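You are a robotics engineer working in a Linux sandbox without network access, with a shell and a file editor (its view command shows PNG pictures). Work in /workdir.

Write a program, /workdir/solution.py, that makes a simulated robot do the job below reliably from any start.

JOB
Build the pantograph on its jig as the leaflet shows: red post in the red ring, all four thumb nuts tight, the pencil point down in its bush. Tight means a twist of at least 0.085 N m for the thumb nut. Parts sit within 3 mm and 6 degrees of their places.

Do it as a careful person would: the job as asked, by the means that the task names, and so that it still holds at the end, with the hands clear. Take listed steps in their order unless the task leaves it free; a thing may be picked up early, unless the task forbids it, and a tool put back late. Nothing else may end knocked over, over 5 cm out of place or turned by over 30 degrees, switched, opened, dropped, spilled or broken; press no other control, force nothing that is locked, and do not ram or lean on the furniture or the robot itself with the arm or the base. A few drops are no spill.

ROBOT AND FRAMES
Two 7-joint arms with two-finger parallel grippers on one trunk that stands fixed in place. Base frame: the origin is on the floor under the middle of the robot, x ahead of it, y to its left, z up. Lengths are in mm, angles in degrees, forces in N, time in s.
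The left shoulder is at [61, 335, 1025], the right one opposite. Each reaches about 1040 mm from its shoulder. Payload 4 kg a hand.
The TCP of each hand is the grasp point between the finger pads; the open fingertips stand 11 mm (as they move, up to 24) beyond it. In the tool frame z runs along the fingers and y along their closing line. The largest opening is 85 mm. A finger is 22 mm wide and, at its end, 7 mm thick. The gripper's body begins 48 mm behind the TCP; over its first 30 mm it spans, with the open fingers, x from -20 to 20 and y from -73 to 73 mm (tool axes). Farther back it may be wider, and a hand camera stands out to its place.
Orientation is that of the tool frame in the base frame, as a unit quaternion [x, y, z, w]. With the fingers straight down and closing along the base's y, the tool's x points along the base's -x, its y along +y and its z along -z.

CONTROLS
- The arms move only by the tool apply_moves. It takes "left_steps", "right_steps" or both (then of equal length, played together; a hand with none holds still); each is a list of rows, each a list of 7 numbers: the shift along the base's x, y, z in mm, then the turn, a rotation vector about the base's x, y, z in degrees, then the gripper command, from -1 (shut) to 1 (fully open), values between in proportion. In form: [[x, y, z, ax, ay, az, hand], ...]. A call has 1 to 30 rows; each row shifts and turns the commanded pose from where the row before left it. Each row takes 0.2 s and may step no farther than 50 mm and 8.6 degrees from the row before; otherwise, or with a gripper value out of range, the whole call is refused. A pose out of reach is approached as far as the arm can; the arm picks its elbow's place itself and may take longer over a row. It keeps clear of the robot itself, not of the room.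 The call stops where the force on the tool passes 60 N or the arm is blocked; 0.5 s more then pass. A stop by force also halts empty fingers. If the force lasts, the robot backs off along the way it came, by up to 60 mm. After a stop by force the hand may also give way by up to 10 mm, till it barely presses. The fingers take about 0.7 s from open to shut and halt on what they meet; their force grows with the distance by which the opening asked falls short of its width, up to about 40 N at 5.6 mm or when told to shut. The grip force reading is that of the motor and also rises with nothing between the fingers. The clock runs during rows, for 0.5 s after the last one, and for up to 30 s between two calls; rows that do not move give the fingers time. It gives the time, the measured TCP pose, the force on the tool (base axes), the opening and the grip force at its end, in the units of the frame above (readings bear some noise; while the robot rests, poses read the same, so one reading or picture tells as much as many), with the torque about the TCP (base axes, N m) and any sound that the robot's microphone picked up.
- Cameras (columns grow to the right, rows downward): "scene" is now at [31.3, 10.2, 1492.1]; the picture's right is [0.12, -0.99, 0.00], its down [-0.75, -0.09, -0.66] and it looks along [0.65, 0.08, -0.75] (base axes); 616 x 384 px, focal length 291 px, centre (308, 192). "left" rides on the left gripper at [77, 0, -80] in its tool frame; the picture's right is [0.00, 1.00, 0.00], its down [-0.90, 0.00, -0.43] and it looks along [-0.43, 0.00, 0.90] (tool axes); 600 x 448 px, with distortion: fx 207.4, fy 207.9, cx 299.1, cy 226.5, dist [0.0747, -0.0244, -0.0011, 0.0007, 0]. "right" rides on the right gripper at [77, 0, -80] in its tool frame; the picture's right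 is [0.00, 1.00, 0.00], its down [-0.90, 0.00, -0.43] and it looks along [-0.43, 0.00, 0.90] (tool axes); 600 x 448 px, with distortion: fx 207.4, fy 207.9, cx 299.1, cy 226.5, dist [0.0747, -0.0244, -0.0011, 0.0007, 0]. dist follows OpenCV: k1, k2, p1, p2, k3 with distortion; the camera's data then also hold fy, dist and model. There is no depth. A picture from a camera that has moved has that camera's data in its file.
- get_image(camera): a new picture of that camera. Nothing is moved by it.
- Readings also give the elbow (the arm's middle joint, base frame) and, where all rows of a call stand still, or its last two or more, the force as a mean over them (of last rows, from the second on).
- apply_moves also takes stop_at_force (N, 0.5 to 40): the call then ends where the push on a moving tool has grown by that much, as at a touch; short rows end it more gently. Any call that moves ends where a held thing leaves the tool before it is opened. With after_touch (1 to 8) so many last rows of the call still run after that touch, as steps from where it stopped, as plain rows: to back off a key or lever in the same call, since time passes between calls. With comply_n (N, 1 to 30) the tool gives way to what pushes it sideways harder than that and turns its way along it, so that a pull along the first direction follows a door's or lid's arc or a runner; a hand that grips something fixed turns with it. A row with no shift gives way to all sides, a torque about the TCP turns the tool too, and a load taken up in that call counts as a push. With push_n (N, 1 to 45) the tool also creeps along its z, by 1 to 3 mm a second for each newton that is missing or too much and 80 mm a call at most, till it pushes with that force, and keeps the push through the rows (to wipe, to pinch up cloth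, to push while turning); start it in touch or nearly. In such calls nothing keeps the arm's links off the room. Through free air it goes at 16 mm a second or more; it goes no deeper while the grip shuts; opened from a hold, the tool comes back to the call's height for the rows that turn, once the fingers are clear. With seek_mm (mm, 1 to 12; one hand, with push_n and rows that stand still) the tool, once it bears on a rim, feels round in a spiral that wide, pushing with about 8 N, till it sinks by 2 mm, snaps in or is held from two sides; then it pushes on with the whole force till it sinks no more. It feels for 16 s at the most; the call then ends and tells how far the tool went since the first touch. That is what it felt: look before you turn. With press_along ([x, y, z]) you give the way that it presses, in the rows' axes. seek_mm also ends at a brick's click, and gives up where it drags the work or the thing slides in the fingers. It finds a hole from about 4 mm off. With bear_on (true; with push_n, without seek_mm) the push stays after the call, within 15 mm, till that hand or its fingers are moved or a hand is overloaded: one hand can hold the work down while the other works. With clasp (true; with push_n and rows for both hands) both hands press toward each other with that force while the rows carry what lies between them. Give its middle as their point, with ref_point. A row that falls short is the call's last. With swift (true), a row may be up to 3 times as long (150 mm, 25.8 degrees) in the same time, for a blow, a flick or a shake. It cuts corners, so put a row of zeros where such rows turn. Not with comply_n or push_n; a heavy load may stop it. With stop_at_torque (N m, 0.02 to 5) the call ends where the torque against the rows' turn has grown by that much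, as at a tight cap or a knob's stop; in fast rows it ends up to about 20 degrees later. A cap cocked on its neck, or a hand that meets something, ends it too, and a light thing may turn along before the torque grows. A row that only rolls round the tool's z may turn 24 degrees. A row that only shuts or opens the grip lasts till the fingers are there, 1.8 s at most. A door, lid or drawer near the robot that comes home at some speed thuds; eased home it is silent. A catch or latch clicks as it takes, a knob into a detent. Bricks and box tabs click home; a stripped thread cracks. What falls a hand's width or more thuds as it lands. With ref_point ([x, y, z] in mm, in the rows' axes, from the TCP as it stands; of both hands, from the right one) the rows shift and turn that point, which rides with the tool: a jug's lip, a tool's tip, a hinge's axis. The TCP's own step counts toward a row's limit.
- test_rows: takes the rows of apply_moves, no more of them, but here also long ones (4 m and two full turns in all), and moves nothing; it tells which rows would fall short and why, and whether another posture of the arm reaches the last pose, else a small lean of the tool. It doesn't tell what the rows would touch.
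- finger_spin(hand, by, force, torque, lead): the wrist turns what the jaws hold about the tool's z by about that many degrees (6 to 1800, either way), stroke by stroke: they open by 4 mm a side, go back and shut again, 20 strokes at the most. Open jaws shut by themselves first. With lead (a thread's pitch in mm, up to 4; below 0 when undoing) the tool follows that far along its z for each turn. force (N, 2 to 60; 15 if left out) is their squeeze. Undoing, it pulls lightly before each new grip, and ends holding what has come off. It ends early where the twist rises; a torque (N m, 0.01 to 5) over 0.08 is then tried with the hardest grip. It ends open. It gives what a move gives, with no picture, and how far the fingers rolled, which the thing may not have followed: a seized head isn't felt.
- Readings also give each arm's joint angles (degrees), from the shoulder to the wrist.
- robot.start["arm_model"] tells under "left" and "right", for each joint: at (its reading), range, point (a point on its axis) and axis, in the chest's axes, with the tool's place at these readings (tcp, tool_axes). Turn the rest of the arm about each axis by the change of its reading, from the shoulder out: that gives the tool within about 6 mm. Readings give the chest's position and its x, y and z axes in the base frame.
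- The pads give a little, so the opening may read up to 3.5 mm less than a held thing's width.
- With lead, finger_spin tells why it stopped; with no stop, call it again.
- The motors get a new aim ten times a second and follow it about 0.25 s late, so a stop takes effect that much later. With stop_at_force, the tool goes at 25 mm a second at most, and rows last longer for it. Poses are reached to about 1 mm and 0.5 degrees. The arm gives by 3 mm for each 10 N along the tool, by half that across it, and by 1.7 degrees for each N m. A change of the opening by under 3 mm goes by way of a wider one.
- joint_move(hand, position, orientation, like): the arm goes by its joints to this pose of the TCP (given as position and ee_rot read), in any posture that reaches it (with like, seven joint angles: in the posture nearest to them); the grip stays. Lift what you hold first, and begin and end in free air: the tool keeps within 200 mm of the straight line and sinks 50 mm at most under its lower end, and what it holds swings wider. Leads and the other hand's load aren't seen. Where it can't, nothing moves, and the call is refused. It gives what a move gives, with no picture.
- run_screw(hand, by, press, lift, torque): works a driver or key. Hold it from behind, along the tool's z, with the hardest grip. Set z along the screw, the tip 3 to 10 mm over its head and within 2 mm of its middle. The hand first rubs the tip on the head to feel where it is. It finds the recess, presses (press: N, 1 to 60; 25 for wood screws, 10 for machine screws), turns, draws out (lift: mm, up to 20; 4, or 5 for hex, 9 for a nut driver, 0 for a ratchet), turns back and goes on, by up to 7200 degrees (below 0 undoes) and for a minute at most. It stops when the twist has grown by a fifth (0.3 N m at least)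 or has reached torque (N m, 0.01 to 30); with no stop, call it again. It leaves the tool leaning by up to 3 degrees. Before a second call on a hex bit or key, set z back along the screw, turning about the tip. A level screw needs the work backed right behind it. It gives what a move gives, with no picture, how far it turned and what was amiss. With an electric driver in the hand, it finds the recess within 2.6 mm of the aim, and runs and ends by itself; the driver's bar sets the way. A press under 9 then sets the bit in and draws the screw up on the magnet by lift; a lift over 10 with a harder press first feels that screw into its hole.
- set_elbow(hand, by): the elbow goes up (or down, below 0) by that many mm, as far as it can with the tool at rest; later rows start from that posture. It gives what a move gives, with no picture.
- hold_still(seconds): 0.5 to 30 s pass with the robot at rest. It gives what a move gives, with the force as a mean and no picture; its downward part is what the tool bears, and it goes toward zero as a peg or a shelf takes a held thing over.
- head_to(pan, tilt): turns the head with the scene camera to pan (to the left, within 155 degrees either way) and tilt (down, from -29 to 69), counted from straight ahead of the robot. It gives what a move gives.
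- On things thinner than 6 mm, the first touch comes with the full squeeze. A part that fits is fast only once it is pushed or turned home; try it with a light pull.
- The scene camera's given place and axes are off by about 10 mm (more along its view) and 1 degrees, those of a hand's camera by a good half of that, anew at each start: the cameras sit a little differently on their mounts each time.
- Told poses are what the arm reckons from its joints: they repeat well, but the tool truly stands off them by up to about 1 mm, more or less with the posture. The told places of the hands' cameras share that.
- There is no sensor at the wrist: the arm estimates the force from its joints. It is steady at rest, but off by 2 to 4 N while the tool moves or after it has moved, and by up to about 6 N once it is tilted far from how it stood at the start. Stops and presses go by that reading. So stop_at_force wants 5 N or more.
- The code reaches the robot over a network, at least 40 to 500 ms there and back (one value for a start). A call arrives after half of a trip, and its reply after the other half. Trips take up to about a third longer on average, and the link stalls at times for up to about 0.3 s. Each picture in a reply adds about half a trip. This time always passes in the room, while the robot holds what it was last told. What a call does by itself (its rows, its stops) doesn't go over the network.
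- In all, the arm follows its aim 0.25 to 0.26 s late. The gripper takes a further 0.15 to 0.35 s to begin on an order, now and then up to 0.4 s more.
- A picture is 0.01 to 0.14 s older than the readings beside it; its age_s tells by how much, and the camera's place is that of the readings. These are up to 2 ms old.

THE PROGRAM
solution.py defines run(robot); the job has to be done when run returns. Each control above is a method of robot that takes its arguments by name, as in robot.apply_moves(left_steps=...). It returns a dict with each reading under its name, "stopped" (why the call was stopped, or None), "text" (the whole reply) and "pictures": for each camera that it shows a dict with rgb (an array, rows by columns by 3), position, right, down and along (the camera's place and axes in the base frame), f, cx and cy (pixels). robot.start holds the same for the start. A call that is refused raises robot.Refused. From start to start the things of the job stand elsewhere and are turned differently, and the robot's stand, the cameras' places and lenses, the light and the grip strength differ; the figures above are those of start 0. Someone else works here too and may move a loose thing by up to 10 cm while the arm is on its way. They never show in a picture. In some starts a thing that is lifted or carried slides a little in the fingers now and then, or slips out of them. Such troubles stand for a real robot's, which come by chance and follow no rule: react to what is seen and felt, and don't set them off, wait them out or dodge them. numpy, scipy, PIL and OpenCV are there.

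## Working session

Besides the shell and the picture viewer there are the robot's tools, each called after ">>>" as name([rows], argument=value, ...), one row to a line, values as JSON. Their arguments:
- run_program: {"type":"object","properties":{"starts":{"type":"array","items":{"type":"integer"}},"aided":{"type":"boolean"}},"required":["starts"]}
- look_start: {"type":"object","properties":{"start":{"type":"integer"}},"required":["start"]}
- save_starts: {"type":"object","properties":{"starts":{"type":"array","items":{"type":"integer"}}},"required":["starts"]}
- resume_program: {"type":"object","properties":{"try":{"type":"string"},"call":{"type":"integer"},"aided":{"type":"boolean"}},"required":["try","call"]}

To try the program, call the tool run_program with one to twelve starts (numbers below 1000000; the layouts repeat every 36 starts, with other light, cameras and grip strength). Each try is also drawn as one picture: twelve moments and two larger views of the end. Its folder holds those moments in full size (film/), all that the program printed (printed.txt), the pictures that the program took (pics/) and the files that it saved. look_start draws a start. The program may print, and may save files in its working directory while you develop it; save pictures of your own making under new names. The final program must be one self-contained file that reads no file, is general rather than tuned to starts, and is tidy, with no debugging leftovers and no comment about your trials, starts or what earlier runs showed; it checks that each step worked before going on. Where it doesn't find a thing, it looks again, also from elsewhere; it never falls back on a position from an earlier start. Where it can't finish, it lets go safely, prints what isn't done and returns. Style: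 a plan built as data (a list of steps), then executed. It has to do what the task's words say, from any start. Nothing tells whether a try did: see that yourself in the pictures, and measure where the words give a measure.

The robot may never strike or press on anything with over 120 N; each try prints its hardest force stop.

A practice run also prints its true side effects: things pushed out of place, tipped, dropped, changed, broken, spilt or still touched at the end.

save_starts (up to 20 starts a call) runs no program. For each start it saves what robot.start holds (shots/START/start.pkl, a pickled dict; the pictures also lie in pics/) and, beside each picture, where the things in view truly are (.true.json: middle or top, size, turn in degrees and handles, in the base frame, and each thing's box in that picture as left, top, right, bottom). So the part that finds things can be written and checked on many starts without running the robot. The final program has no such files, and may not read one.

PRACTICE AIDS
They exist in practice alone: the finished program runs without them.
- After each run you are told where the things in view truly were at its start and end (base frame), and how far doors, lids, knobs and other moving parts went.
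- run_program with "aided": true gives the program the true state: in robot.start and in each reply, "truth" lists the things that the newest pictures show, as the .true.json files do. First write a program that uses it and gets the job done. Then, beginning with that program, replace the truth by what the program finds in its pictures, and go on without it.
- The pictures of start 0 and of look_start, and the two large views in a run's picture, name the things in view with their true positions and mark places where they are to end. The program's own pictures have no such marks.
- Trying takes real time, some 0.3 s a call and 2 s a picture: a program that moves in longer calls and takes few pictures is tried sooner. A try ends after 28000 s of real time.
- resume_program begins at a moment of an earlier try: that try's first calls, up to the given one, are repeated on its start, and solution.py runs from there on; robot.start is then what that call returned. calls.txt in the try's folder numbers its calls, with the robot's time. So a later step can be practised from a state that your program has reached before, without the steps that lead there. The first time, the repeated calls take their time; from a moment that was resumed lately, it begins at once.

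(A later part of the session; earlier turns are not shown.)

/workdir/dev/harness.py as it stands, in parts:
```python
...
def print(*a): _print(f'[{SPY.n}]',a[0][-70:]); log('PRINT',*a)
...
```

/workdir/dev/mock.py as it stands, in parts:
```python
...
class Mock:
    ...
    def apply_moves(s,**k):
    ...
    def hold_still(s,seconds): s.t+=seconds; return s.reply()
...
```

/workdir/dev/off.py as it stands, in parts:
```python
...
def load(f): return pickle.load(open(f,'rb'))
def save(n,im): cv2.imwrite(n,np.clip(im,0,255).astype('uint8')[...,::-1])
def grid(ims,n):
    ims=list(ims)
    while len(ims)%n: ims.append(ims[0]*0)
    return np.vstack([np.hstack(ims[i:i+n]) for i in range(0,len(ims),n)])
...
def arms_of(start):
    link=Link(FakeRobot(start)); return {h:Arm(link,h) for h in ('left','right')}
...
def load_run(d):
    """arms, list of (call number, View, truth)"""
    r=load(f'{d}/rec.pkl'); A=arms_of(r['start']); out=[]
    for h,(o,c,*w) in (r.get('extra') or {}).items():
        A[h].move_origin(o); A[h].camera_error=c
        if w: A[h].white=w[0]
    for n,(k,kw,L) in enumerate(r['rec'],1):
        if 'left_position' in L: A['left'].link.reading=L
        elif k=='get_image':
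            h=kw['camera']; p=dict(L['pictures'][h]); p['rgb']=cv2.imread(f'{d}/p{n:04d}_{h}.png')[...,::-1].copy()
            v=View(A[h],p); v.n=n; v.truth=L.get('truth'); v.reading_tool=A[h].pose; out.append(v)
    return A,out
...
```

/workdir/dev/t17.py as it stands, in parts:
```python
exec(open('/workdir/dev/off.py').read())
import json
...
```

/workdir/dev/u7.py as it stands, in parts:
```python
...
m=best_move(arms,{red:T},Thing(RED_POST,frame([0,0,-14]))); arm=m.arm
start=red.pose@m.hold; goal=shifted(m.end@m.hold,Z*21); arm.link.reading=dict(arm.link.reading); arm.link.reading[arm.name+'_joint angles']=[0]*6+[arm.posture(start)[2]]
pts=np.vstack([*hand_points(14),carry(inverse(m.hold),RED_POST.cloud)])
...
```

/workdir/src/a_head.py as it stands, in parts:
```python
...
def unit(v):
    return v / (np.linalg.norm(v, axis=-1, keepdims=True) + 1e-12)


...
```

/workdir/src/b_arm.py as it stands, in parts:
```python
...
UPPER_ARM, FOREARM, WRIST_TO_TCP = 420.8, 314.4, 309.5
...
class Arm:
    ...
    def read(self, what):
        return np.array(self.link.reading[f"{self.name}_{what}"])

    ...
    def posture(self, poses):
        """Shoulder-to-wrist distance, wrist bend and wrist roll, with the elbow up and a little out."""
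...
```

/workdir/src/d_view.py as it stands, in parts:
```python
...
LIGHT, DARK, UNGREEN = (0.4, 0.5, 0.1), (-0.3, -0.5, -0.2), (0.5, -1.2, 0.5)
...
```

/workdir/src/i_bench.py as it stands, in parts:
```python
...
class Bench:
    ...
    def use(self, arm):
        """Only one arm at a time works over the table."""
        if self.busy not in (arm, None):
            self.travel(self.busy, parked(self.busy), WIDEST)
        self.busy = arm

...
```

```bash
cd /workdir; for s in 40 59 53 39 52 44 45; do echo == $s; grep -B6 "^TWIST" runs/017_start$s/log.txt | head -16 | cut -c1-200; done; echo; ls runs | tr '\n' ' '
```

```text
== 40
  #251 apply l t561.1 T960 [528.4, 70.8, 803.6] sw 0.1 -0.2 tw -88.1 F [0.2, 0.2, 0.4] Tz -0.04 w 28.3 0.1 j7 -79.8
  #252 apply l t562.3 T962 [528.5, 71.5, 803.4] sw 0.1 -0.2 tw -88.1 F [0.3, 0.0, 0.6] Tz -0.02 w 20.7 34.7 j7 -79.7
  #253 apply l t564.6 T968 [528.9, 71.7, 803.4] sw 0.2 0.1 tw -119.7 F [1.0, -1.2, 0.3] Tz -0.36 w 20.7 35.4 j7 -51.0
  #254 hold_ l t566.1 T972 [528.8, 71.5, 803.4] sw 0.1 0.2 tw -119.7 F [0.8, -1.1, 0.6] Tz -0.32 w 20.7 34.8 j7 -51.0
  #255 apply l t567.5 T974 [528.9, 71.5, 803.5] sw 0.1 0.2 tw -120.3 F [1.1, -1.1, 0.6] Tz -0.24 w 28.3 0.0 j7 -50.5
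  #256 hold_ l t568.9 T975 [528.8, 71.5, 803.4] sw 0.1 0.2 tw -120.3 F [1.1, -0.9, 0.7] Tz -0.24 w 28.3 0.1 j7 -50.5
TWIST 0.08
--
  #259 apply l t589.1 T1013 [529.1, 71.3, 804.3] sw 0.1 -0.2 tw -87.9 F [-0.5, 1.1, 0.7] Tz -0.22 w 28.0 0.1 j7 -82.3
  #260 apply l t590.4 T1015 [528.8, 71.7, 803.8] sw 0.1 -0.2 tw -88.1 F [-0.5, 0.4, 0.7] Tz -0.29 w 20.7 35.0 j7 -82.2
  #261 apply l t592.7 T1023 [528.8, 71.8, 803.4] sw 0.2 -0.1 tw -120.0 F [-0.2, -1.1, 0.1] Tz -0.28 w 20.7 34.9 j7 -53.6
  #262 hold_ l t594.2 T1029 [528.8, 71.7, 803.4] sw 0.1 -0.1 tw -120.0 F [0.1, -0.9, -0.2] Tz -0.27 w 20.7 35.1 j7 -53.6
  #263 apply l t595.7 T1033 [528.8, 71.7, 803.4] sw 0.1 -0.1 tw -120.0 F [-0.4, -1.2, 0.1] Tz -0.18 w 28.3 0.1 j7 -53.6
  #264 hold_ l t597.2 T1034 [528.8, 71.7, 803.4] sw 0.1 -0.1 tw -120.0 F [-0.5, -1.4, 0.3] Tz -0.17 w 28.3 0.0 j7 -53.6
TWIST 0.1
--
== 59
  #262 apply l t685.8 T1051 [599.4, 71.5, 802.5] sw -0.0 0.2 tw -79.6 F [-1.5, -1.0, 1.3] Tz 0.16 w 27.5 0.1 j7 -91.3
  #263 apply l t687.5 T1055 [599.4, 71.4, 803.2] sw 0.0 -0.0 tw -79.7 F [-0.8, -1.4, 1.4] Tz 0.17 w 20.8 33.8 j7 -91.3
  #264 apply l t690.0 T1064 [599.5, 71.4, 803.1] sw 0.1 0.1 tw -111.3 F [-2.1, -1.3, 1.7] Tz 0.08 w 20.5 33.0 j7 -61.9
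  #265 hold_ l t691.7 T1072 [599.5, 71.4, 803.1] sw 0.1 0.1 tw -111.3 F [-2.4, -1.7, 1.1] Tz 0.10 w 20.5 34.0 j7 -61.9
  #266 apply l t693.1 T1077 [599.6, 71.3, 803.1] sw 0.0 0.2 tw -111.8 F [-1.0, -3.1, 1.9] Tz 0.23 w 28.4 0.0 j7 -61.5
  #267 hold_ l t694.8 T1078 [599.6, 71.3, 803.1] sw 0.0 0.2 tw -111.8 F [-0.9, -2.9, 1.6] Tz 0.22 w 28.4 0.1 j7 -61.5
TWIST 0.12
--
  #270 apply l t717.2 T1125 [600.5, 70.8, 803.9] sw -0.1 -0.2 tw -79.6 F [-1.1, -2.0, 0.2] Tz 0.16 w 27.5 0.1 j7 -95.7
  #271 apply l t718.6 T1128 [599.9, 71.0, 803.0] sw -0.2 -0.1 tw -79.9 F [-1.9, -2.6, 1.0] Tz 0.13 w 20.5 33.8 j7 -95.5
  #272 apply l t721.1 T1139 [599.7, 71.1, 802.8] sw -0.2 0.0 tw -111.6 F [-2.3, -2.8, 0.9] Tz 0.01 w 20.5 33.6 j7 -67.0
  #273 hold_ l t722.8 T1149 [599.7, 71.0, 802.8] sw -0.2 0.0 tw -111.6 F [-1.9, -1.5, 2.7] Tz 0.00 w 20.5 33.4 j7 -67.0
  #274 apply l t724.5 T1155 [599.7, 71.0, 802.8] sw -0.2 0.0 tw -111.6 F [-1.4, -1.6, 2.1] Tz 0.14 w 28.4 0.0 j7 -67.0
  #275 hold_ l t726.1 T1157 [599.7, 71.0, 802.8] sw -0.2 0.0 tw -111.6 F [-1.5, -1.6, 1.9] Tz 0.13 w 28.4 0.1 j7 -67.0
TWIST 0.13
--
== 53
  #267 apply l t596.4 T1010 [529.2, 71.1, 803.5] sw -0.2 -0.3 tw -87.8 F [-0.6, -0.8, 0.8] Tz -0.02 w 28.1 0.2 j7 -79.8
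  #268 apply l t597.7 T1012 [529.2, 71.6, 803.2] sw 0.0 -0.2 tw -88.1 F [-0.3, -0.5, 1.5] Tz 0.02 w 20.4 21.0 j7 -79.7
  #269 apply l t600.7 T1020 [529.5, 71.9, 803.3] sw 0.1 0.1 tw -119.7 F [2.1, 1.0, 0.7] Tz -0.16 w 20.9 20.4 j7 -50.9
  #270 hold_ l t602.2 T1024 [529.3, 71.3, 803.5] sw 0.1 0.2 tw -119.7 F [1.9, 2.0, 0.0] Tz -0.15 w 20.9 20.9 j7 -50.9
  #271 apply l t603.5 T1026 [529.1, 70.9, 803.5] sw 0.1 0.2 tw -119.7 F [0.3, 0.5, 0.3] Tz -0.02 w 28.1 0.0 j7 -51.0
  #272 hold_ l t605.0 T1027 [529.1, 71.0, 803.5] sw 0.1 0.2 tw -119.7 F [0.0, 0.4, 0.5] Tz -0.05 w 28.1 0.2 j7 -51.0
TWIST 0.1
--
  #275 apply l t625.4 T1072 [528.8, 70.2, 803.4] sw 0.0 -0.0 tw -88.1 F [0.1, -1.1, 1.2] Tz 0.02 w 28.3 0.0 j7 -82.1
  #276 apply l t626.7 T1075 [529.4, 71.1, 803.6] sw -0.2 -0.0 tw -87.9 F [-0.3, -0.5, 0.7] Tz 0.04 w 20.9 20.5 j7 -82.2
  #277 apply l t629.0 T1082 [529.1, 71.2, 803.4] sw 0.1 0.1 tw -119.6 F [0.2, -0.4, 0.7] Tz -0.31 w 20.9 21.1 j7 -54.5
  #278 hold_ l t630.5 T1088 [529.1, 71.2, 803.4] sw 0.1 0.1 tw -119.6 F [0.3, -0.4, 0.1] Tz -0.27 w 20.9 20.6 j7 -54.5
  #279 apply l t631.8 T1091 [529.2, 71.1, 803.5] sw 0.0 0.2 tw -120.2 F [0.0, -0.9, -0.3] Tz -0.11 w 28.1 0.1 j7 -53.5
  #280 hold_ l t633.3 T1093 [529.1, 71.2, 803.4] sw 0.0 0.2 tw -120.2 F [0.5, -1.0, -0.1] Tz -0.12 w 28.1 0.1 j7 -53.5
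TWIST 0.15
== 39
  #434 apply l t1003.0 T1677 [600.1, 71.2, 803.4] sw -0.3 -0.4 tw -80.0 F [-0.2, -3.0, -0.2] Tz 0.03 w 28.1 0.1 j7 -94.9
  #435 apply l t1004.2 T1679 [599.6, 71.8, 803.2] sw -0.3 -0.4 tw -80.1 F [-1.0, -2.6, -0.8] Tz 0.12 w 20.5 25.3 j7 -94.8
  #436 apply l t1006.3 T1690 [599.6, 71.4, 803.0] sw -0.3 -0.0 tw -111.9 F [0.5, -2.2, 0.2] Tz -0.10 w 20.8 24.7 j7 -66.4
  #437 hold_ l t1007.7 T1696 [599.6, 71.5, 803.0] sw -0.3 -0.0 tw -111.9 F [0.5, -1.8, 0.9] Tz -0.07 w 20.8 24.2 j7 -66.4
  #438 apply l t1009.0 T1700 [599.6, 71.4, 803.1] sw -0.3 -0.0 tw -112.0 F [-0.2, -2.0, 0.8] Tz 0.07 w 27.7 0.0 j7 -66.2
  #439 hold_ l t1010.4 T1701 [599.6, 71.4, 803.0] sw -0.3 -0.0 tw -112.0 F [-0.1, -2.4, 0.9] Tz 0.05 w 27.7 0.1 j7 -66.3
TWIST 0.12
--
  #442 apply l t1031.5 T1753 [599.9, 70.6, 804.3] sw -0.2 -0.4 tw -80.0 F [-1.2, -2.0, -0.6] Tz 0.03 w 28.4 0.0 j7 -96.0
  #443 apply l t1032.8 T1757 [599.3, 71.4, 803.7] sw -0.3 -0.4 tw -80.2 F [-1.2, -2.7, -0.1] Tz 0.09 w 20.8 24.1 j7 -95.8
  #444 apply l t1035.0 T1768 [599.6, 71.5, 803.5] sw -0.1 -0.1 tw -111.8 F [-0.5, -2.6, 0.4] Tz -0.19 w 20.8 24.5 j7 -67.8
  #445 hold_ l t1036.3 T1773 [599.6, 71.5, 803.5] sw -0.1 -0.1 tw -111.8 F [-1.0, -2.8, 0.2] Tz -0.11 w 20.8 25.0 j7 -67.7
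  #446 apply l t1037.5 T1777 [599.5, 71.6, 803.5] sw -0.1 -0.1 tw -112.3 F [-1.0, -2.4, -0.1] Tz 0.07 w 28.1 0.0 j7 -67.3
  #447 hold_ l t1038.8 T1778 [599.6, 71.6, 803.5] sw -0.1 -0.1 tw -112.3 F [-0.8, -2.2, 0.1] Tz 0.04 w 28.1 0.1 j7 -67.3
TWIST 0.15
== 52
  #256 apply l t616.4 T966 [599.5, 70.7, 803.3] sw 0.2 -0.1 tw -79.7 F [-2.0, -1.8, 1.3] Tz 0.01 w 28.5 0.0 j7 -91.3
  #257 apply l t617.8 T970 [599.4, 70.9, 803.1] sw 0.1 -0.1 tw -79.7 F [-1.8, -2.0, 1.6] Tz 0.02 w 20.8 38.2 j7 -91.2
  #258 apply l t620.2 T981 [599.5, 71.2, 803.0] sw 0.0 -0.0 tw -111.3 F [-2.3, -2.3, 1.6] Tz -0.11 w 20.8 38.1 j7 -61.4
  #259 hold_ l t621.8 T987 [599.6, 71.5, 802.9] sw 0.0 0.2 tw -111.3 F [-1.7, -2.7, 1.2] Tz -0.08 w 20.8 38.7 j7 -61.5
  #260 apply l t623.2 T991 [599.5, 71.5, 802.9] sw 0.0 -0.0 tw -111.8 F [-1.9, -1.4, 2.7] Tz 0.07 w 27.6 0.0 j7 -61.0
  #261 hold_ l t624.8 T992 [599.5, 71.5, 802.9] sw 0.0 -0.0 tw -111.8 F [-2.1, -2.0, 2.8] Tz 0.08 w 27.6 0.0 j7 -61.1
TWIST 0.16
== 44
  #261 apply l t639.8 T1016 [565.7, 106.0, 804.1] sw 0.0 -0.2 tw -79.8 F [0.3, 1.7, -1.2] Tz 0.02 w 27.5 0.0 j7 -83.7
  #262 apply l t641.4 T1019 [564.4, 106.6, 803.6] sw 0.1 0.2 tw -80.0 F [0.2, 2.5, 0.5] Tz -0.09 w 20.7 30.8 j7 -83.6
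  #263 apply l t643.8 T1026 [564.6, 106.3, 803.3] sw 0.2 0.3 tw -111.5 F [-2.6, 1.3, 0.0] Tz -0.08 w 20.4 31.3 j7 -54.9
  #264 hold_ l t645.4 T1030 [564.7, 106.3, 803.3] sw 0.2 0.4 tw -111.5 F [-2.9, 1.5, 0.3] Tz -0.05 w 20.4 30.8 j7 -55.0
  #265 apply l t646.8 T1032 [564.7, 106.4, 803.3] sw 0.2 0.3 tw -112.0 F [-0.4, 0.8, 0.0] Tz 0.11 w 28.4 0.0 j7 -54.5
  #266 hold_ l t648.4 T1034 [564.7, 106.3, 803.3] sw 0.3 0.4 tw -112.0 F [-1.0, 0.8, 0.0] Tz 0.13 w 28.4 0.1 j7 -54.5
TWIST 0.18
== 45
  #285 apply l t614.4 T1105 [599.6, 70.6, 803.5] sw 0.2 -0.1 tw -79.4 F [0.9, -1.0, -0.2] Tz 0.07 w 27.9 0.1 j7 -96.0
  #286 apply l t615.6 T1108 [599.6, 70.5, 803.4] sw 0.2 -0.1 tw -79.4 F [0.3, -1.1, -0.3] Tz 0.08 w 20.9 32.8 j7 -96.0
  #287 apply l t617.9 T1119 [599.5, 70.7, 803.4] sw 0.1 -0.2 tw -111.2 F [-0.1, 0.0, -0.2] Tz -0.18 w 20.9 32.7 j7 -67.0
  #288 hold_ l t619.2 T1124 [599.6, 70.7, 803.3] sw 0.3 -0.1 tw -111.2 F [-1.0, 0.6, -0.9] Tz -0.13 w 20.9 32.8 j7 -67.0
  #289 apply l t620.4 T1128 [599.5, 70.8, 803.4] sw -0.2 -0.1 tw -111.8 F [0.4, -0.1, -0.8] Tz 0.05 w 27.9 0.0 j7 -66.1
  #290 hold_ l t621.7 T1129 [599.5, 70.8, 803.3] sw -0.2 -0.1 tw -111.8 F [0.4, -0.5, -0.7] Tz 0.06 w 27.9 0.0 j7 -66.1
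TWIST 0.19

002_start1 004_start0 005_start0 006_start0 007_start0 008_start0 009_start0 010_start0 011_start0 012_start0 013_start0 014_start15 014_start19 014_start20 014_start24 014_start28 014_start3 014_start6 014_start9 015_start0 015_start19 015_start3 015_start9 016_start0 016_start12 016_start17 016_start23 016_start4 016_start9 017_start39 017_start40 017_start42 017_start44 017_start45 017_start48 017_start51 017_start52 017_start53 017_start59 
```

```bash
cd /workdir; for d in runs/016_start*; do echo == $d; grep -B6 "^TWIST" $d/log.txt | head -8 | cut -c1-200; grep "^TWIST" $d/log.txt | tr '\n' ' '; done | head -60
```

```text
== runs/016_start0
  #275 apply l t652.9 T1051 [599.4, 70.9, 803.0] sw 0.0 -0.2 tw -79.8 F [-0.3, -0.3, -1.4] Tz -0.20 w 28.4 0.0 j7 -93.9
  #276 apply l t654.2 T1054 [599.2, 71.4, 803.4] sw 0.0 -0.2 tw -79.8 F [-1.2, 0.5, -1.3] Tz -0.20 w 20.8 39.4 j7 -93.8
  #277 apply l t656.5 T1063 [599.5, 71.3, 803.1] sw -0.0 -0.2 tw -111.5 F [0.1, 0.4, -0.8] Tz -0.38 w 20.8 39.7 j7 -64.7
  #278 hold_ l t658.0 T1068 [599.6, 71.3, 803.1] sw 0.0 -0.0 tw -111.3 F [0.3, 0.2, -0.8] Tz -0.31 w 20.8 40.2 j7 -64.8
  #279 apply l t659.4 T1071 [599.5, 71.3, 803.1] sw 0.0 -0.0 tw -111.9 F [0.1, -0.1, -0.5] Tz -0.08 w 27.7 0.1 j7 -64.3
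  #280 hold_ l t660.9 T1072 [599.5, 71.3, 803.1] sw 0.0 -0.0 tw -111.9 F [0.2, 0.4, -0.5] Tz -0.06 w 27.7 0.0 j7 -64.3
TWIST 0.25
--
TWIST 0.25 TWIST 0.19 TWIST 0.23 TWIST 0.23 == runs/016_start12
== runs/016_start17
== runs/016_start23
== runs/016_start4
== runs/016_start9
```

```bash
cd /workdir; for d in runs/0{04,05,06,07,08,09,10,11,12,13}_start0; do grep -h -i "finge.*spin\|finge " $d/log.txt $d/printed.txt 2>/dev/null | cut -c1-420 | head -12; done; ls runs/013_start0 | grep -v png; python3 - <<'E'
import pickle,glob
for f in sorted(glob.glob('/workdir/runs/*/rec.pkl')):
    try: r=pickle.load(open(f,'rb'))
    except Exception as e: continue
    for k,kw,L in r['rec']:
        if k=='finger_spin':
            print(f[-22:],kw,[l for l in L['text'].split('\n') if not l.startswith(('time_s','left_','right_','chest','head'))], L['left_torque'])
E
```

```text
finger_spin r t 336.2 [599.4, 70.2, 809.7] 89.8 -0.2 -0.3 F [-0.3, 0.0, 0.3] Tz 0.02 w 31.7 0.0 fingers rolled: 360.0 strokes: 3
finger_spin r t 368.5 [599.7, 70.6, 809.3] 89.7 -0.0 -0.3 F [0.3, 0.7, -0.2] Tz 0.12 w 31.7 0.0 fingers rolled: 360.0 strokes: 3
finger_spin r t 427.1 [599.2, 70.2, 807.2] 90.0 -0.2 -0.5 F [-0.1, 0.6, 1.0] Tz -0.07 w 31.7 0.1 fingers rolled: 720.0 strokes: 5
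finger_spin r t 485.4 [599.2, 70.9, 806.3] 89.9 -0.2 -0.8 F [-0.3, 0.5, -0.3] Tz 0.25 w 31.7 0.1 fingers rolled: 720.0 strokes: 5
finger_spin r t 498.1 [599.3, 70.8, 806.3] 76.9 -0.2 -0.7 F [-0.4, -1.2, 0.4] Tz 0.08 w 31.4 0.1 fingers rolled: 2.0 strokes: 2 stopped: the twist at the wrist rose to the torque asked for
  #93 finge r t931.0 [684.6, 18.7, 803.1] sw -0.0 0.2 tw -54.6 F [-0.5, -0.7, -0.3] Tz 0.04 w 31.7 0.0 j7 90.6 fingers rolled: 2.0 strokes: 2 stopped: the twist at the wrist rose to the torque asked for
calls.txt
film
log.txt
pics
printed.txt
rec.pkl
solution.py
uns/013_start0/rec.pkl {'hand': 'right', 'by': 360, 'lead': 1, 'torque': 0.13} ['fingers rolled: 2.0', 'strokes: 2', 'stopped: the twist at the wrist rose to the torque asked for'] [0.0, -0.02, 0.17]
```

```bash
cd /workdir; cat > dev/v1.py <<'E'
exec(open('/workdir/dev/off.py').read())
import matplotlib; matplotlib.use('Agg'); import matplotlib.pyplot as plt
runs=sys.argv[1:]
fig,ax=plt.subplots(len(runs),2,figsize=(18,2.1*len(runs)))
for i,d in enumerate(runs):
    r=load(f'runs/{d}/rec.pkl'); A=arms_of(r['start'])
    for j,h in enumerate(A):
        a=A[h]; rows=[]
        for n,(k,kw,L) in enumerate([(0,0,r['start'])]+r['rec']):
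            if 'left_position' not in L: continue
            a.link.reading=L; P=a.pose
            tw=P[:3,3]-WRIST_TO_TCP*P[:3,2]-a.shoulder; line=unit(tw); up=unit(Z-line*line[2]); out=a.side*np.cross(up,line)
            e=a.read('elbow')-a.shoulder
            sw=np.degrees(np.arctan2(e@out,e@up))
            J=a.read('joint angles')
            rows.append([n,sw,a.posture(P)[2],J[6],J[0],J[2],J[4]])
        rows=np.array(rows)
        ax[i,j].plot(rows[:,0],rows[:,1],'k',label='swivel'); ax[i,j].plot(rows[:,0],rows[:,2],'b',lw=.6,label='model'); ax[i,j].plot(rows[:,0],rows[:,3],'r',lw=.6,label='j7'); ax[i,j].plot(rows[:,0],rows[:,6],'g',lw=.6,label='j5')
        ax[i,j].set_title(d+h,fontsize=8); ax[i,j].grid()
ax[0,0].legend(); plt.tight_layout(); plt.savefig('m.png',dpi=80)
E
python3 -c "import matplotlib" && python3 dev/v1.py 017_start40 017_start51 017_start48 017_start53 017_start39 016_start12
```

```text
Traceback (most recent call last):
  File "<string>", line 1, in <module>
    import matplotlib
ModuleNotFoundError: No module named 'matplotlib'
```

```bash
cd /workdir; cat > dev/v1.py <<'E'
exec(open('/workdir/dev/off.py').read())
runs=sys.argv[1:]
ims=[]
for i,d in enumerate(runs):
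    r=load(f'runs/{d}/rec.pkl'); A=arms_of(r['start'])
    for j,h in enumerate(A):
        a=A[h]; rows=[]
        for n,(k,kw,L) in enumerate([(0,0,r['start'])]+r['rec']):
            if 'left_position' not in L: continue
            a.link.reading=L; P=a.pose
            tw=P[:3,3]-WRIST_TO_TCP*P[:3,2]-a.shoulder; line=unit(tw); up=unit(Z-line*line[2]); out=a.side*np.cross(up,line)
            e=a.read('elbow')-a.shoulder
            sw=np.degrees(np.arctan2(e@out,e@up))
            J=a.read('joint angles')
            rows.append([n,sw,a.posture(P)[2],J[6],J[4]])
        rows=np.array(rows)
        im=np.full((200,760,3),255,np.uint8)
        for v in (-180,-90,-45,0,45,90,180): cv2.line(im,(0,int(100-v/1.9)),(760,int(100-v/1.9)),(200,200,200) if v else (120,120,120))
        for n in range(0,int(rows[-1,0]),50): cv2.putText(im,str(n),(int(n/rows[-1,0]*750),195),0,.35,(0,0,0))
        for c,col,t in ((1,(0,0,0),2),(2,(0,0,255),1),(3,(255,0,0),1),(4,(0,160,0),1)):
            cv2.polylines(im,[np.c_[rows[:,0]/rows[-1,0]*750,100-rows[:,c]/1.9].astype(np.int32)],False,col,t)
        cv2.putText(im,d+h,(5,12),0,.45,(0,0,0)); ims.append(im)
save('m.png',grid(ims,2))
E
python3 dev/v1.py 017_start40 017_start51 017_start48 017_start53 017_start39 016_start12
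```

```text
(no output)
```

View /workdir/m.png

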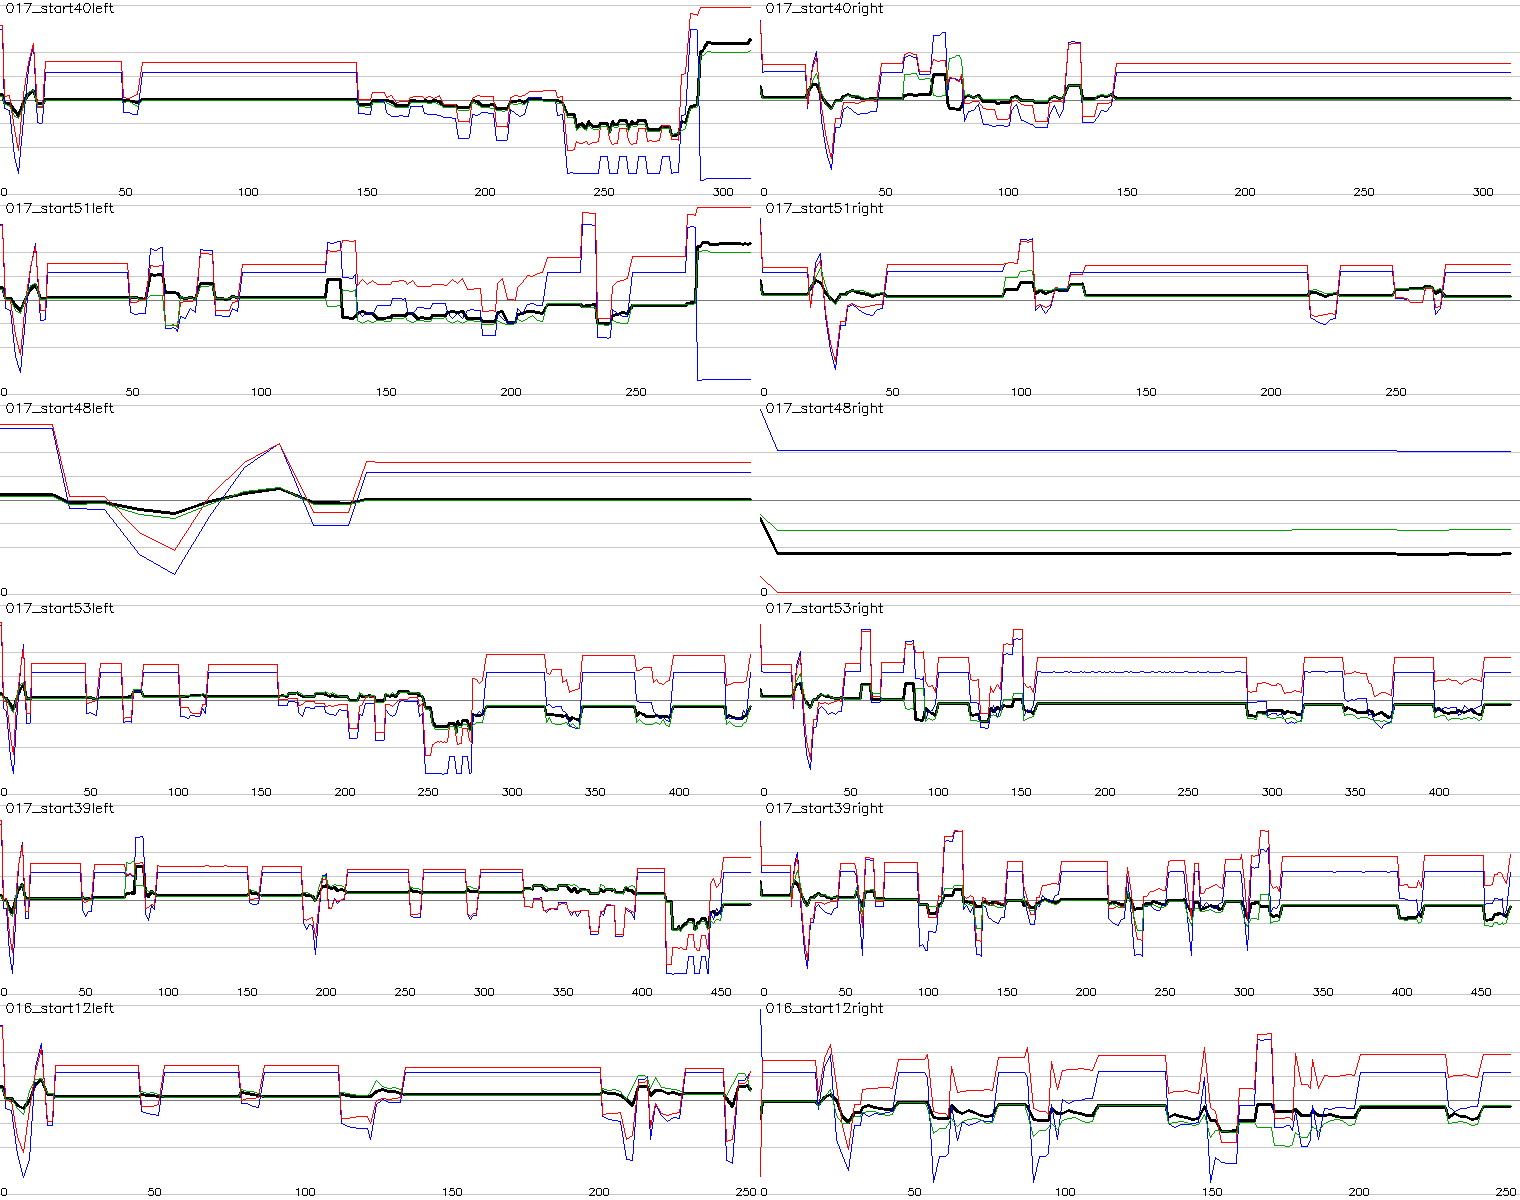

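```bash
cd /workdir; grep -n "#28[0-9]\|#29[0-3]\|^TASK 9\|^SCREW\|^PRINT\|^OFFSET NUT" runs/017_start40/log.txt | cut -c1-260 | sed -n 1,40p; grep -n "#26[5-9]\|#27[0-3]\|^SCREW" runs/017_start51/log.txt | cut -c1-300; python3 - <<'E'
import pickle
r=pickle.load(open('/workdir/runs/017_start40/rec.pkl','rb'))
for n in range(284,292):
    k,kw,L=r['rec'][n-1]
    if k=='apply_moves':
        import numpy as np
        rows=np.array(kw['left_steps']); print(n,len(rows),rows.sum(0).round(1),rows[:3],L['left_joint angles'])
E
```

```text
311:TASK 9 screw a thumb nut tight on the ring post 
317:OFFSET NUT 8.09 fit 0.44 [-0.18  1.23 -7.89 -0.52 -0.08 -0.12]
339:OFFSET NUT 1.45 fit 0.89 [ 0.63  0.23  1.22 -0.26 -0.36 -0.18]
340:SCREW [ 0.  0. 23.]
386:  #280 hold_ l t670.9 T1194 [528.6, 71.8, 803.5] sw 0.1 -0.1 tw -119.9 F [0.3, 0.5, -0.3] Tz -0.18 w 20.7 35.0 j7 -48.4
387:  #281 apply l t672.3 T1199 [528.6, 71.8, 803.5] sw 0.2 -0.1 tw -120.1 F [0.1, 0.5, 0.1] Tz -0.08 w 28.3 0.0 j7 -48.2
388:  #282 hold_ l t673.8 T1200 [528.6, 71.8, 803.5] sw 0.2 -0.1 tw -120.1 F [0.0, 0.4, 0.0] Tz -0.11 w 28.3 0.1 j7 -48.3
390:  #283 apply l t675.8 T1202 [528.6, 71.6, 803.6] sw 0.4 -0.2 tw -88.1 F [0.1, -0.9, 0.8] Tz -0.23 w 28.3 0.0 j7 -74.2
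391:  #284 apply l t677.5 T1204 [528.8, 71.7, 848.9] sw 0.3 -0.2 tw -88.1 F [0.3, -0.8, 0.3] Tz -0.07 w 28.3 0.0 j7 -75.7
392:PRINT Trying to screw a thumb nut tight on the ring post: the thumb nut does not come tight on its seat.
393:  #285 apply l t678.8 T1205 [528.8, 71.6, 848.9] sw 0.4 -0.1 tw -88.1 F [0.0, -0.4, 0.5] Tz -0.08 w 34.4 0.1 j7 -75.8
394:  #286 apply l t680.1 T1206 [528.4, 71.6, 873.7] sw 0.3 -0.2 tw -88.1 F [0.1, -0.6, 0.0] Tz -0.17 w 34.4 0.1 j7 -77.0
395:TASK 9 screw a thumb nut tight on the ring post AGAIN
396:  #287 apply l t684.5 T1210 [486.5, -5.6, 861.3] sw -9.2 -12.2 tw 142.1 F [1.5, -0.2, 1.4] Tz -0.15 w 84.8 0.0 j7 47.8
397:  #288 pic left
398:  #289 apply l t687.5 T1215 [487.4, 194.6, 845.2] sw -1.6 -4.7 tw 162.3 F [-0.3, -0.6, -1.0] Tz -0.20 w 84.8 0.1 j7 49.6
399:  #290 pic left
400:OFFSET NUT 1.77 fit 0.91 [ 0.   -0.8   1.46 -0.16  0.58  0.19]
401:SCREW [ 0.  0. 23.]
402:  #291 apply l t693.6 T1222 [528.2, 71.5, 827.4] sw 0.2 0.1 tw -0.2 F [-0.2, 0.3, 1.5] Tz -0.19 w 28.0 0.0 j7 163.9
403:  #292 pic left
404:  #293 apply l t694.8 T1224 [528.6, 71.2, 827.7] sw 0.2 -0.0 tw -0.2 F [-0.1, 0.7, 1.5] Tz -0.20 w 28.0 0.1 j7 162.9
408:PRINT Trying to screw a thumb nut tight on the ring post: the left hand came to the end of its reach.
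411:TASK 9 screw a thumb nut tight on the ring post AGAIN
413:PRINT Trying to screw a thumb nut tight on the ring post: the left hand came to the end of its reach.
416:TASK 9 screw a thumb nut tight on the ring post AGAIN
418:PRINT Trying to screw a thumb nut tight on the ring post: the left hand came to the end of its reach.
421:TASK 9 screw a thumb nut tight on the ring post AGAIN
423:PRINT Trying to screw a thumb nut tight on the ring post: the left hand came to the end of its reach.
426:TASK 9 screw a thumb nut tight on the ring post AGAIN
428:PRINT Trying to screw a thumb nut tight on the ring post: the left hand came to the end of its reach.
431:TASK 9 screw a thumb nut tight on the ring post AGAIN
433:PRINT Trying to screw a thumb nut tight on the ring post: the left hand came to the end of its reach.
436:TASK 9 screw a thumb nut tight on the ring post AGAIN
438:PRINT Trying to screw a thumb nut tight on the ring post: the left hand came to the end of its reach.
442:PRINT Taking the hands away: the left hand came to the end of its reach.
443:PRINT Not done: screw a thumb nut tight on the ring post; set the pencil in the bush, point down.
382:  #265 apply r t587.4 T889 [562.9, 105.7, 810.7] sw 0.6 -0.1 tw -135.1 F [0.7, 3.1, 8.5] Tz -0.11 w 20.4 43.1 j7 -4.9
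384:  #266 apply r t589.8 T895 [608.0, 45.5, 810.6] sw -0.1 0.3 tw -113.0 F [-0.4, -2.5, -1.7] Tz -0.06 w 0.0 34.7 j7 22.2 stopped in row 7 (right hand): the held thing left the tool;  is now the measured one
385:  #267 apply r t590.8 T896 [607.0, 46.8, 809.6] sw 0.0 0.4 tw -112.8 F [-0.9, -2.0, -1.9] Tz -0.05 w 0.0 34.3 j7 22.2
386:  #268 apply r t592.3 T898 [607.0, 46.8, 809.7] sw 0.0 0.4 tw -112.8 F [-0.7, -1.9, -1.8] Tz -0.04 w 6.0 0.0 j7 22.2
387:  #269 apply r t594.1 T899 [607.7, 46.5, 854.7] sw 0.0 0.4 tw -112.8 F [0.1, 0.5, -0.7] Tz 0.05 w 6.0 0.0 j7 23.2
389:  #270 apply r t596.4 T901 [517.1, -31.8, 859.6] sw 8.2 -12.3 tw -146.7 F [0.6, 0.6, 0.5] Tz 0.07 w 85.2 0.0 j7 -15.1
390:  #271 pic right
391:  #272 apply r t599.7 T905 [525.9, 178.4, 836.5] sw 10.7 -10.0 tw -132.7 F [-1.0, -1.6, 0.2] Tz -0.15 w 85.2 0.0 j7 -13.2
392:  #273 pic right
394:SCREW [ 0.  0. 23.]
284 5 [ 0.   0.  45.   0.   0.   0.  -1.7] [[ 0.     0.     9.     0.    -0.    -0.    -0.341]
 [ 0.     0.     9.     0.    -0.    -0.    -0.341]
 [ 0.     0.     9.     0.    -0.    -0.    -0.341]] [65.6, 64.5, 80.4, 85.5, -63.3, 83.1, -75.7]
285 1 [ 0.   0.   0.   0.   0.   0.  -0.2] [[ 0.     0.     0.     0.    -0.    -0.    -0.193]] [65.6, 64.5, 80.4, 85.4, -63.3, 83.1, -75.8]
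286 3 [ 0.   0.  24.9  0.   0.   0.  -0.6] [[ 0.     0.     8.3    0.    -0.    -0.    -0.193]
 [ 0.     0.     8.3    0.    -0.    -0.    -0.193]
 [ 0.     0.     8.3    0.    -0.    -0.    -0.193]] [65.6, 62.3, 81.4, 83.9, -61.1, 85.0, -77.0]
287 18 [ -42.6  -76.8  -12.5    4.   -22.2 -128.5   18. ] [[-2.7 -4.8 -0.8 -0.5 -0.8 -8.1  1. ]
 [-2.6 -4.8 -0.8 -0.4 -0.8 -8.1  1. ]
 [-2.7 -4.8 -0.7 -0.4 -1.  -8.2  1. ]] [75.1, 46.1, 61.4, 101.2, -58.5, 50.7, 47.8]
289 9 [  1.1 199.8 -16.5   4.8   9.1  20.4   9. ] [[ 0.2 28.5 -2.4  0.5  1.5  2.9  1. ]
 [ 0.1 28.6 -2.3  0.6  1.4  2.9  1. ]
 [ 0.2 28.5 -2.4  0.6  1.3  2.9  1. ]] [59.0, 45.5, 66.6, 109.6, -53.7, 56.5, 49.6]
291 24 [  41.  -123.2  -17.3    8.3    2.6 -162.3   -8.2] [[ 2.1   -6.2   -0.7    0.7    0.    -8.1   -0.341]
 [ 2.    -6.1   -0.7    0.7    0.1   -8.1   -0.341]
 [ 2.1   -6.2   -0.6    0.7    0.    -8.1   -0.341]] [39.7, 44.0, 18.7, 85.4, -16.0, 53.5, 163.9]
```

```bash
cd /workdir; cp solution.py dev/solution_017.py; cat > solution.py <<'E'
import numpy as np
from scipy.spatial.transform import Rotation
OPEN=2*28/85-1; LIGHT=2*19/85-1
def run(robot):
    out=open('log.txt','w')
    def tw(L):
        R=Rotation.from_quat(L['left_ee_rot']).as_matrix(); return np.degrees(np.arctan2(-R[1,0],-R[0,0]))
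    def show(tag,L):
        extra=[l[:110] for l in L['text'].split('\n') if not l.startswith(('time_s','left_','right_','chest','head'))]
        out.write(f"{tag} t{L['time_s']} tw {tw(L):.1f} Tz {L['left_torque'][2]} w {L['left_gripper_width']} {L['left_gripper_force']} z {L['left_position']} {extra}\n"); out.flush(); return L
    def mv(tag,rows,**k): return show(tag,robot.apply_moves(left_steps=rows,**k))
    def rows(n,deg,g): return [[0,0,0,0,0,-deg,g]]*n
    def hold(s=0.6): return show('  hold',robot.hold_still(seconds=s))
    t0=tw(robot.start)
    def back():
        mv('  open',rows(1,0,OPEN)); L=hold()
        d=(tw(L)-t0+180)%360-180; n=int(abs(d)//8)+1
        mv('  back',rows(n,d/n,OPEN))
    mv('LIGHT',rows(1,0,LIGHT)); mv('  turn',rows(8,4,LIGHT)); hold(); back()
    for lim in (0.1,0.15,0.2,0.3):
        mv(f'STOP {lim}',rows(1,0,-1)); mv('  turn',rows(16,2,-1),stop_at_torque=lim); hold(); back()
    for lim in (0.1,0.1,0.15,0.15):
        mv(f'FREE {lim}',rows(16,2,OPEN),stop_at_torque=lim); back()
    mv('STEPS',rows(1,0,-1))
    for i in range(10): mv('  3',rows(1,3,-1))
    hold(); hold(); hold(3); back()
    mv('FAST',rows(1,0,-1)); mv('  turn',rows(4,8,-1)); hold(); back()
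    mv('SLOW',rows(1,0,-1)); mv('  turn',rows(20,0.4,-1)); hold(); back()
    mv('SHORT',rows(1,0,-1)); mv('  turn',rows(1,1,-1)); mv('  turn',rows(1,1,-1)); mv('  turn',rows(1,0.5,-1)); hold(); back()
    for lim in (0.13,0.2,0.3):
        show(f'SPIN {lim}',robot.finger_spin(hand='left',by=60,lead=1,torque=lim))
    L=mv('UP',[[0,0,9,0,0,0,OPEN]]*8)
    for by in (300,300,-40,300):
        out.write(f"{L['left_elbow']} {L['left_joint angles']} {L['left_position']} {L['left_ee_rot']}\n")
        L=show(f'ELBOW {by}',robot.set_elbow(hand='left',by=by))
    out.write(f"{L['left_elbow']} {L['left_joint angles']} {L['left_position']} {L['left_ee_rot']}\n")
    L=mv('UP',[[0,0,9,0,0,0,OPEN]]*2)
    out.write(f"{L['left_elbow']} {L['left_joint angles']} {L['left_position']} {L['left_ee_rot']}\n")
    out.close()
E
head -3 runs/017_start40/calls.txt; sed -n 249,254p runs/017_start40/calls.txt | cut -c1-150
```

```text
1 3.6 s apply_moves
2 8.4 s apply_moves
3 8.6 s get_image
249 542.1 s apply_moves
250 552.0 s apply_moves
251 561.1 s apply_moves
252 562.3 s apply_moves
253 564.6 s apply_moves
254 566.1 s hold_still
```

>>> resume_program(try="017_start40", call=251)

```text
start 40: the program ran to its end; ended at 738 s after 92 calls; force stops 0; side effects: none; picture: runs/018_start40/film.png
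truly, at the start (base frame, mm): black post middle [555.0, -279.0, 758.0], turned -3.0 degrees; black post middle [666.0, -252.0, 758.0], turned -7.0 degrees; black post middle [704.0, -226.0, 758.0], turned 40.0 degrees; red tracer post middle [758.0, -260.0, 742.0], turned -169.0 degrees; plain long bar middle [615.0, 362.0, 752.0], turned -167.0 degrees; short bar middle [625.0, 317.0, 752.0], turned -167.0 degrees; short bar middle [636.0, 272.0, 752.0], turned -167.0 degrees; long bar with bush middle [612.0, 409.0, 759.0], turned -167.0 degrees; short yellow pencil middle [723.0, -138.0, 782.0], turned -90.0 degrees; thumb nut middle [524.0, -111.0, 761.0], turned -90.0 degrees; thumb nut middle [574.0, -111.0, 761.0], turned -90.0 degrees; thumb nut middle [624.0, -111.0, 761.0], turned -90.0 degrees; thumb nut middle [674.0, -111.0, 761.0], turned -90.0 degrees; fittings board middle [624.0, -136.0, 748.0], turned -90.0 degrees; bar rest middle [620.0, 340.0, 742.0], turned -77.0 degrees
truly, at the end (base frame, mm): black post middle [613.0, 124.0, 762.0], turned 0.0 degrees; black post middle [698.0, 71.0, 762.0], turned 0.0 degrees; black post middle [613.0, 18.0, 762.0], turned -90.0 degrees; red tracer post middle [529.0, 71.0, 762.0], turned -93.0 degrees; plain long bar middle [614.0, 124.0, 766.0], turned 148.0 degrees; short bar middle [571.0, 45.0, 766.0], turned 148.0 degrees; short bar middle [571.0, 98.0, 772.0], turned -148.0 degrees; long bar with bush middle [613.0, 18.0, 779.0], turned -148.0 degrees; short yellow pencil middle [723.0, -138.0, 782.0], turned -90.0 degrees; thumb nut middle [529.0, 71.0, 782.0], turned -79.0 degrees; thumb nut middle [574.0, -111.0, 761.0], turned -90.0 degrees; thumb nut middle [624.0, -111.0, 761.0],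 turned -90.0 degrees; thumb nut middle [674.0, -111.0, 761.0], turned -90.0 degrees; fittings board middle [624.0, -136.0, 748.0], turned -90.0 degrees; leaflet middle [848.0, 106.0, 868.0], turned -90.0 degrees; bar rest middle [620.0, 340.0, 742.0], turned -77.0 degrees
```

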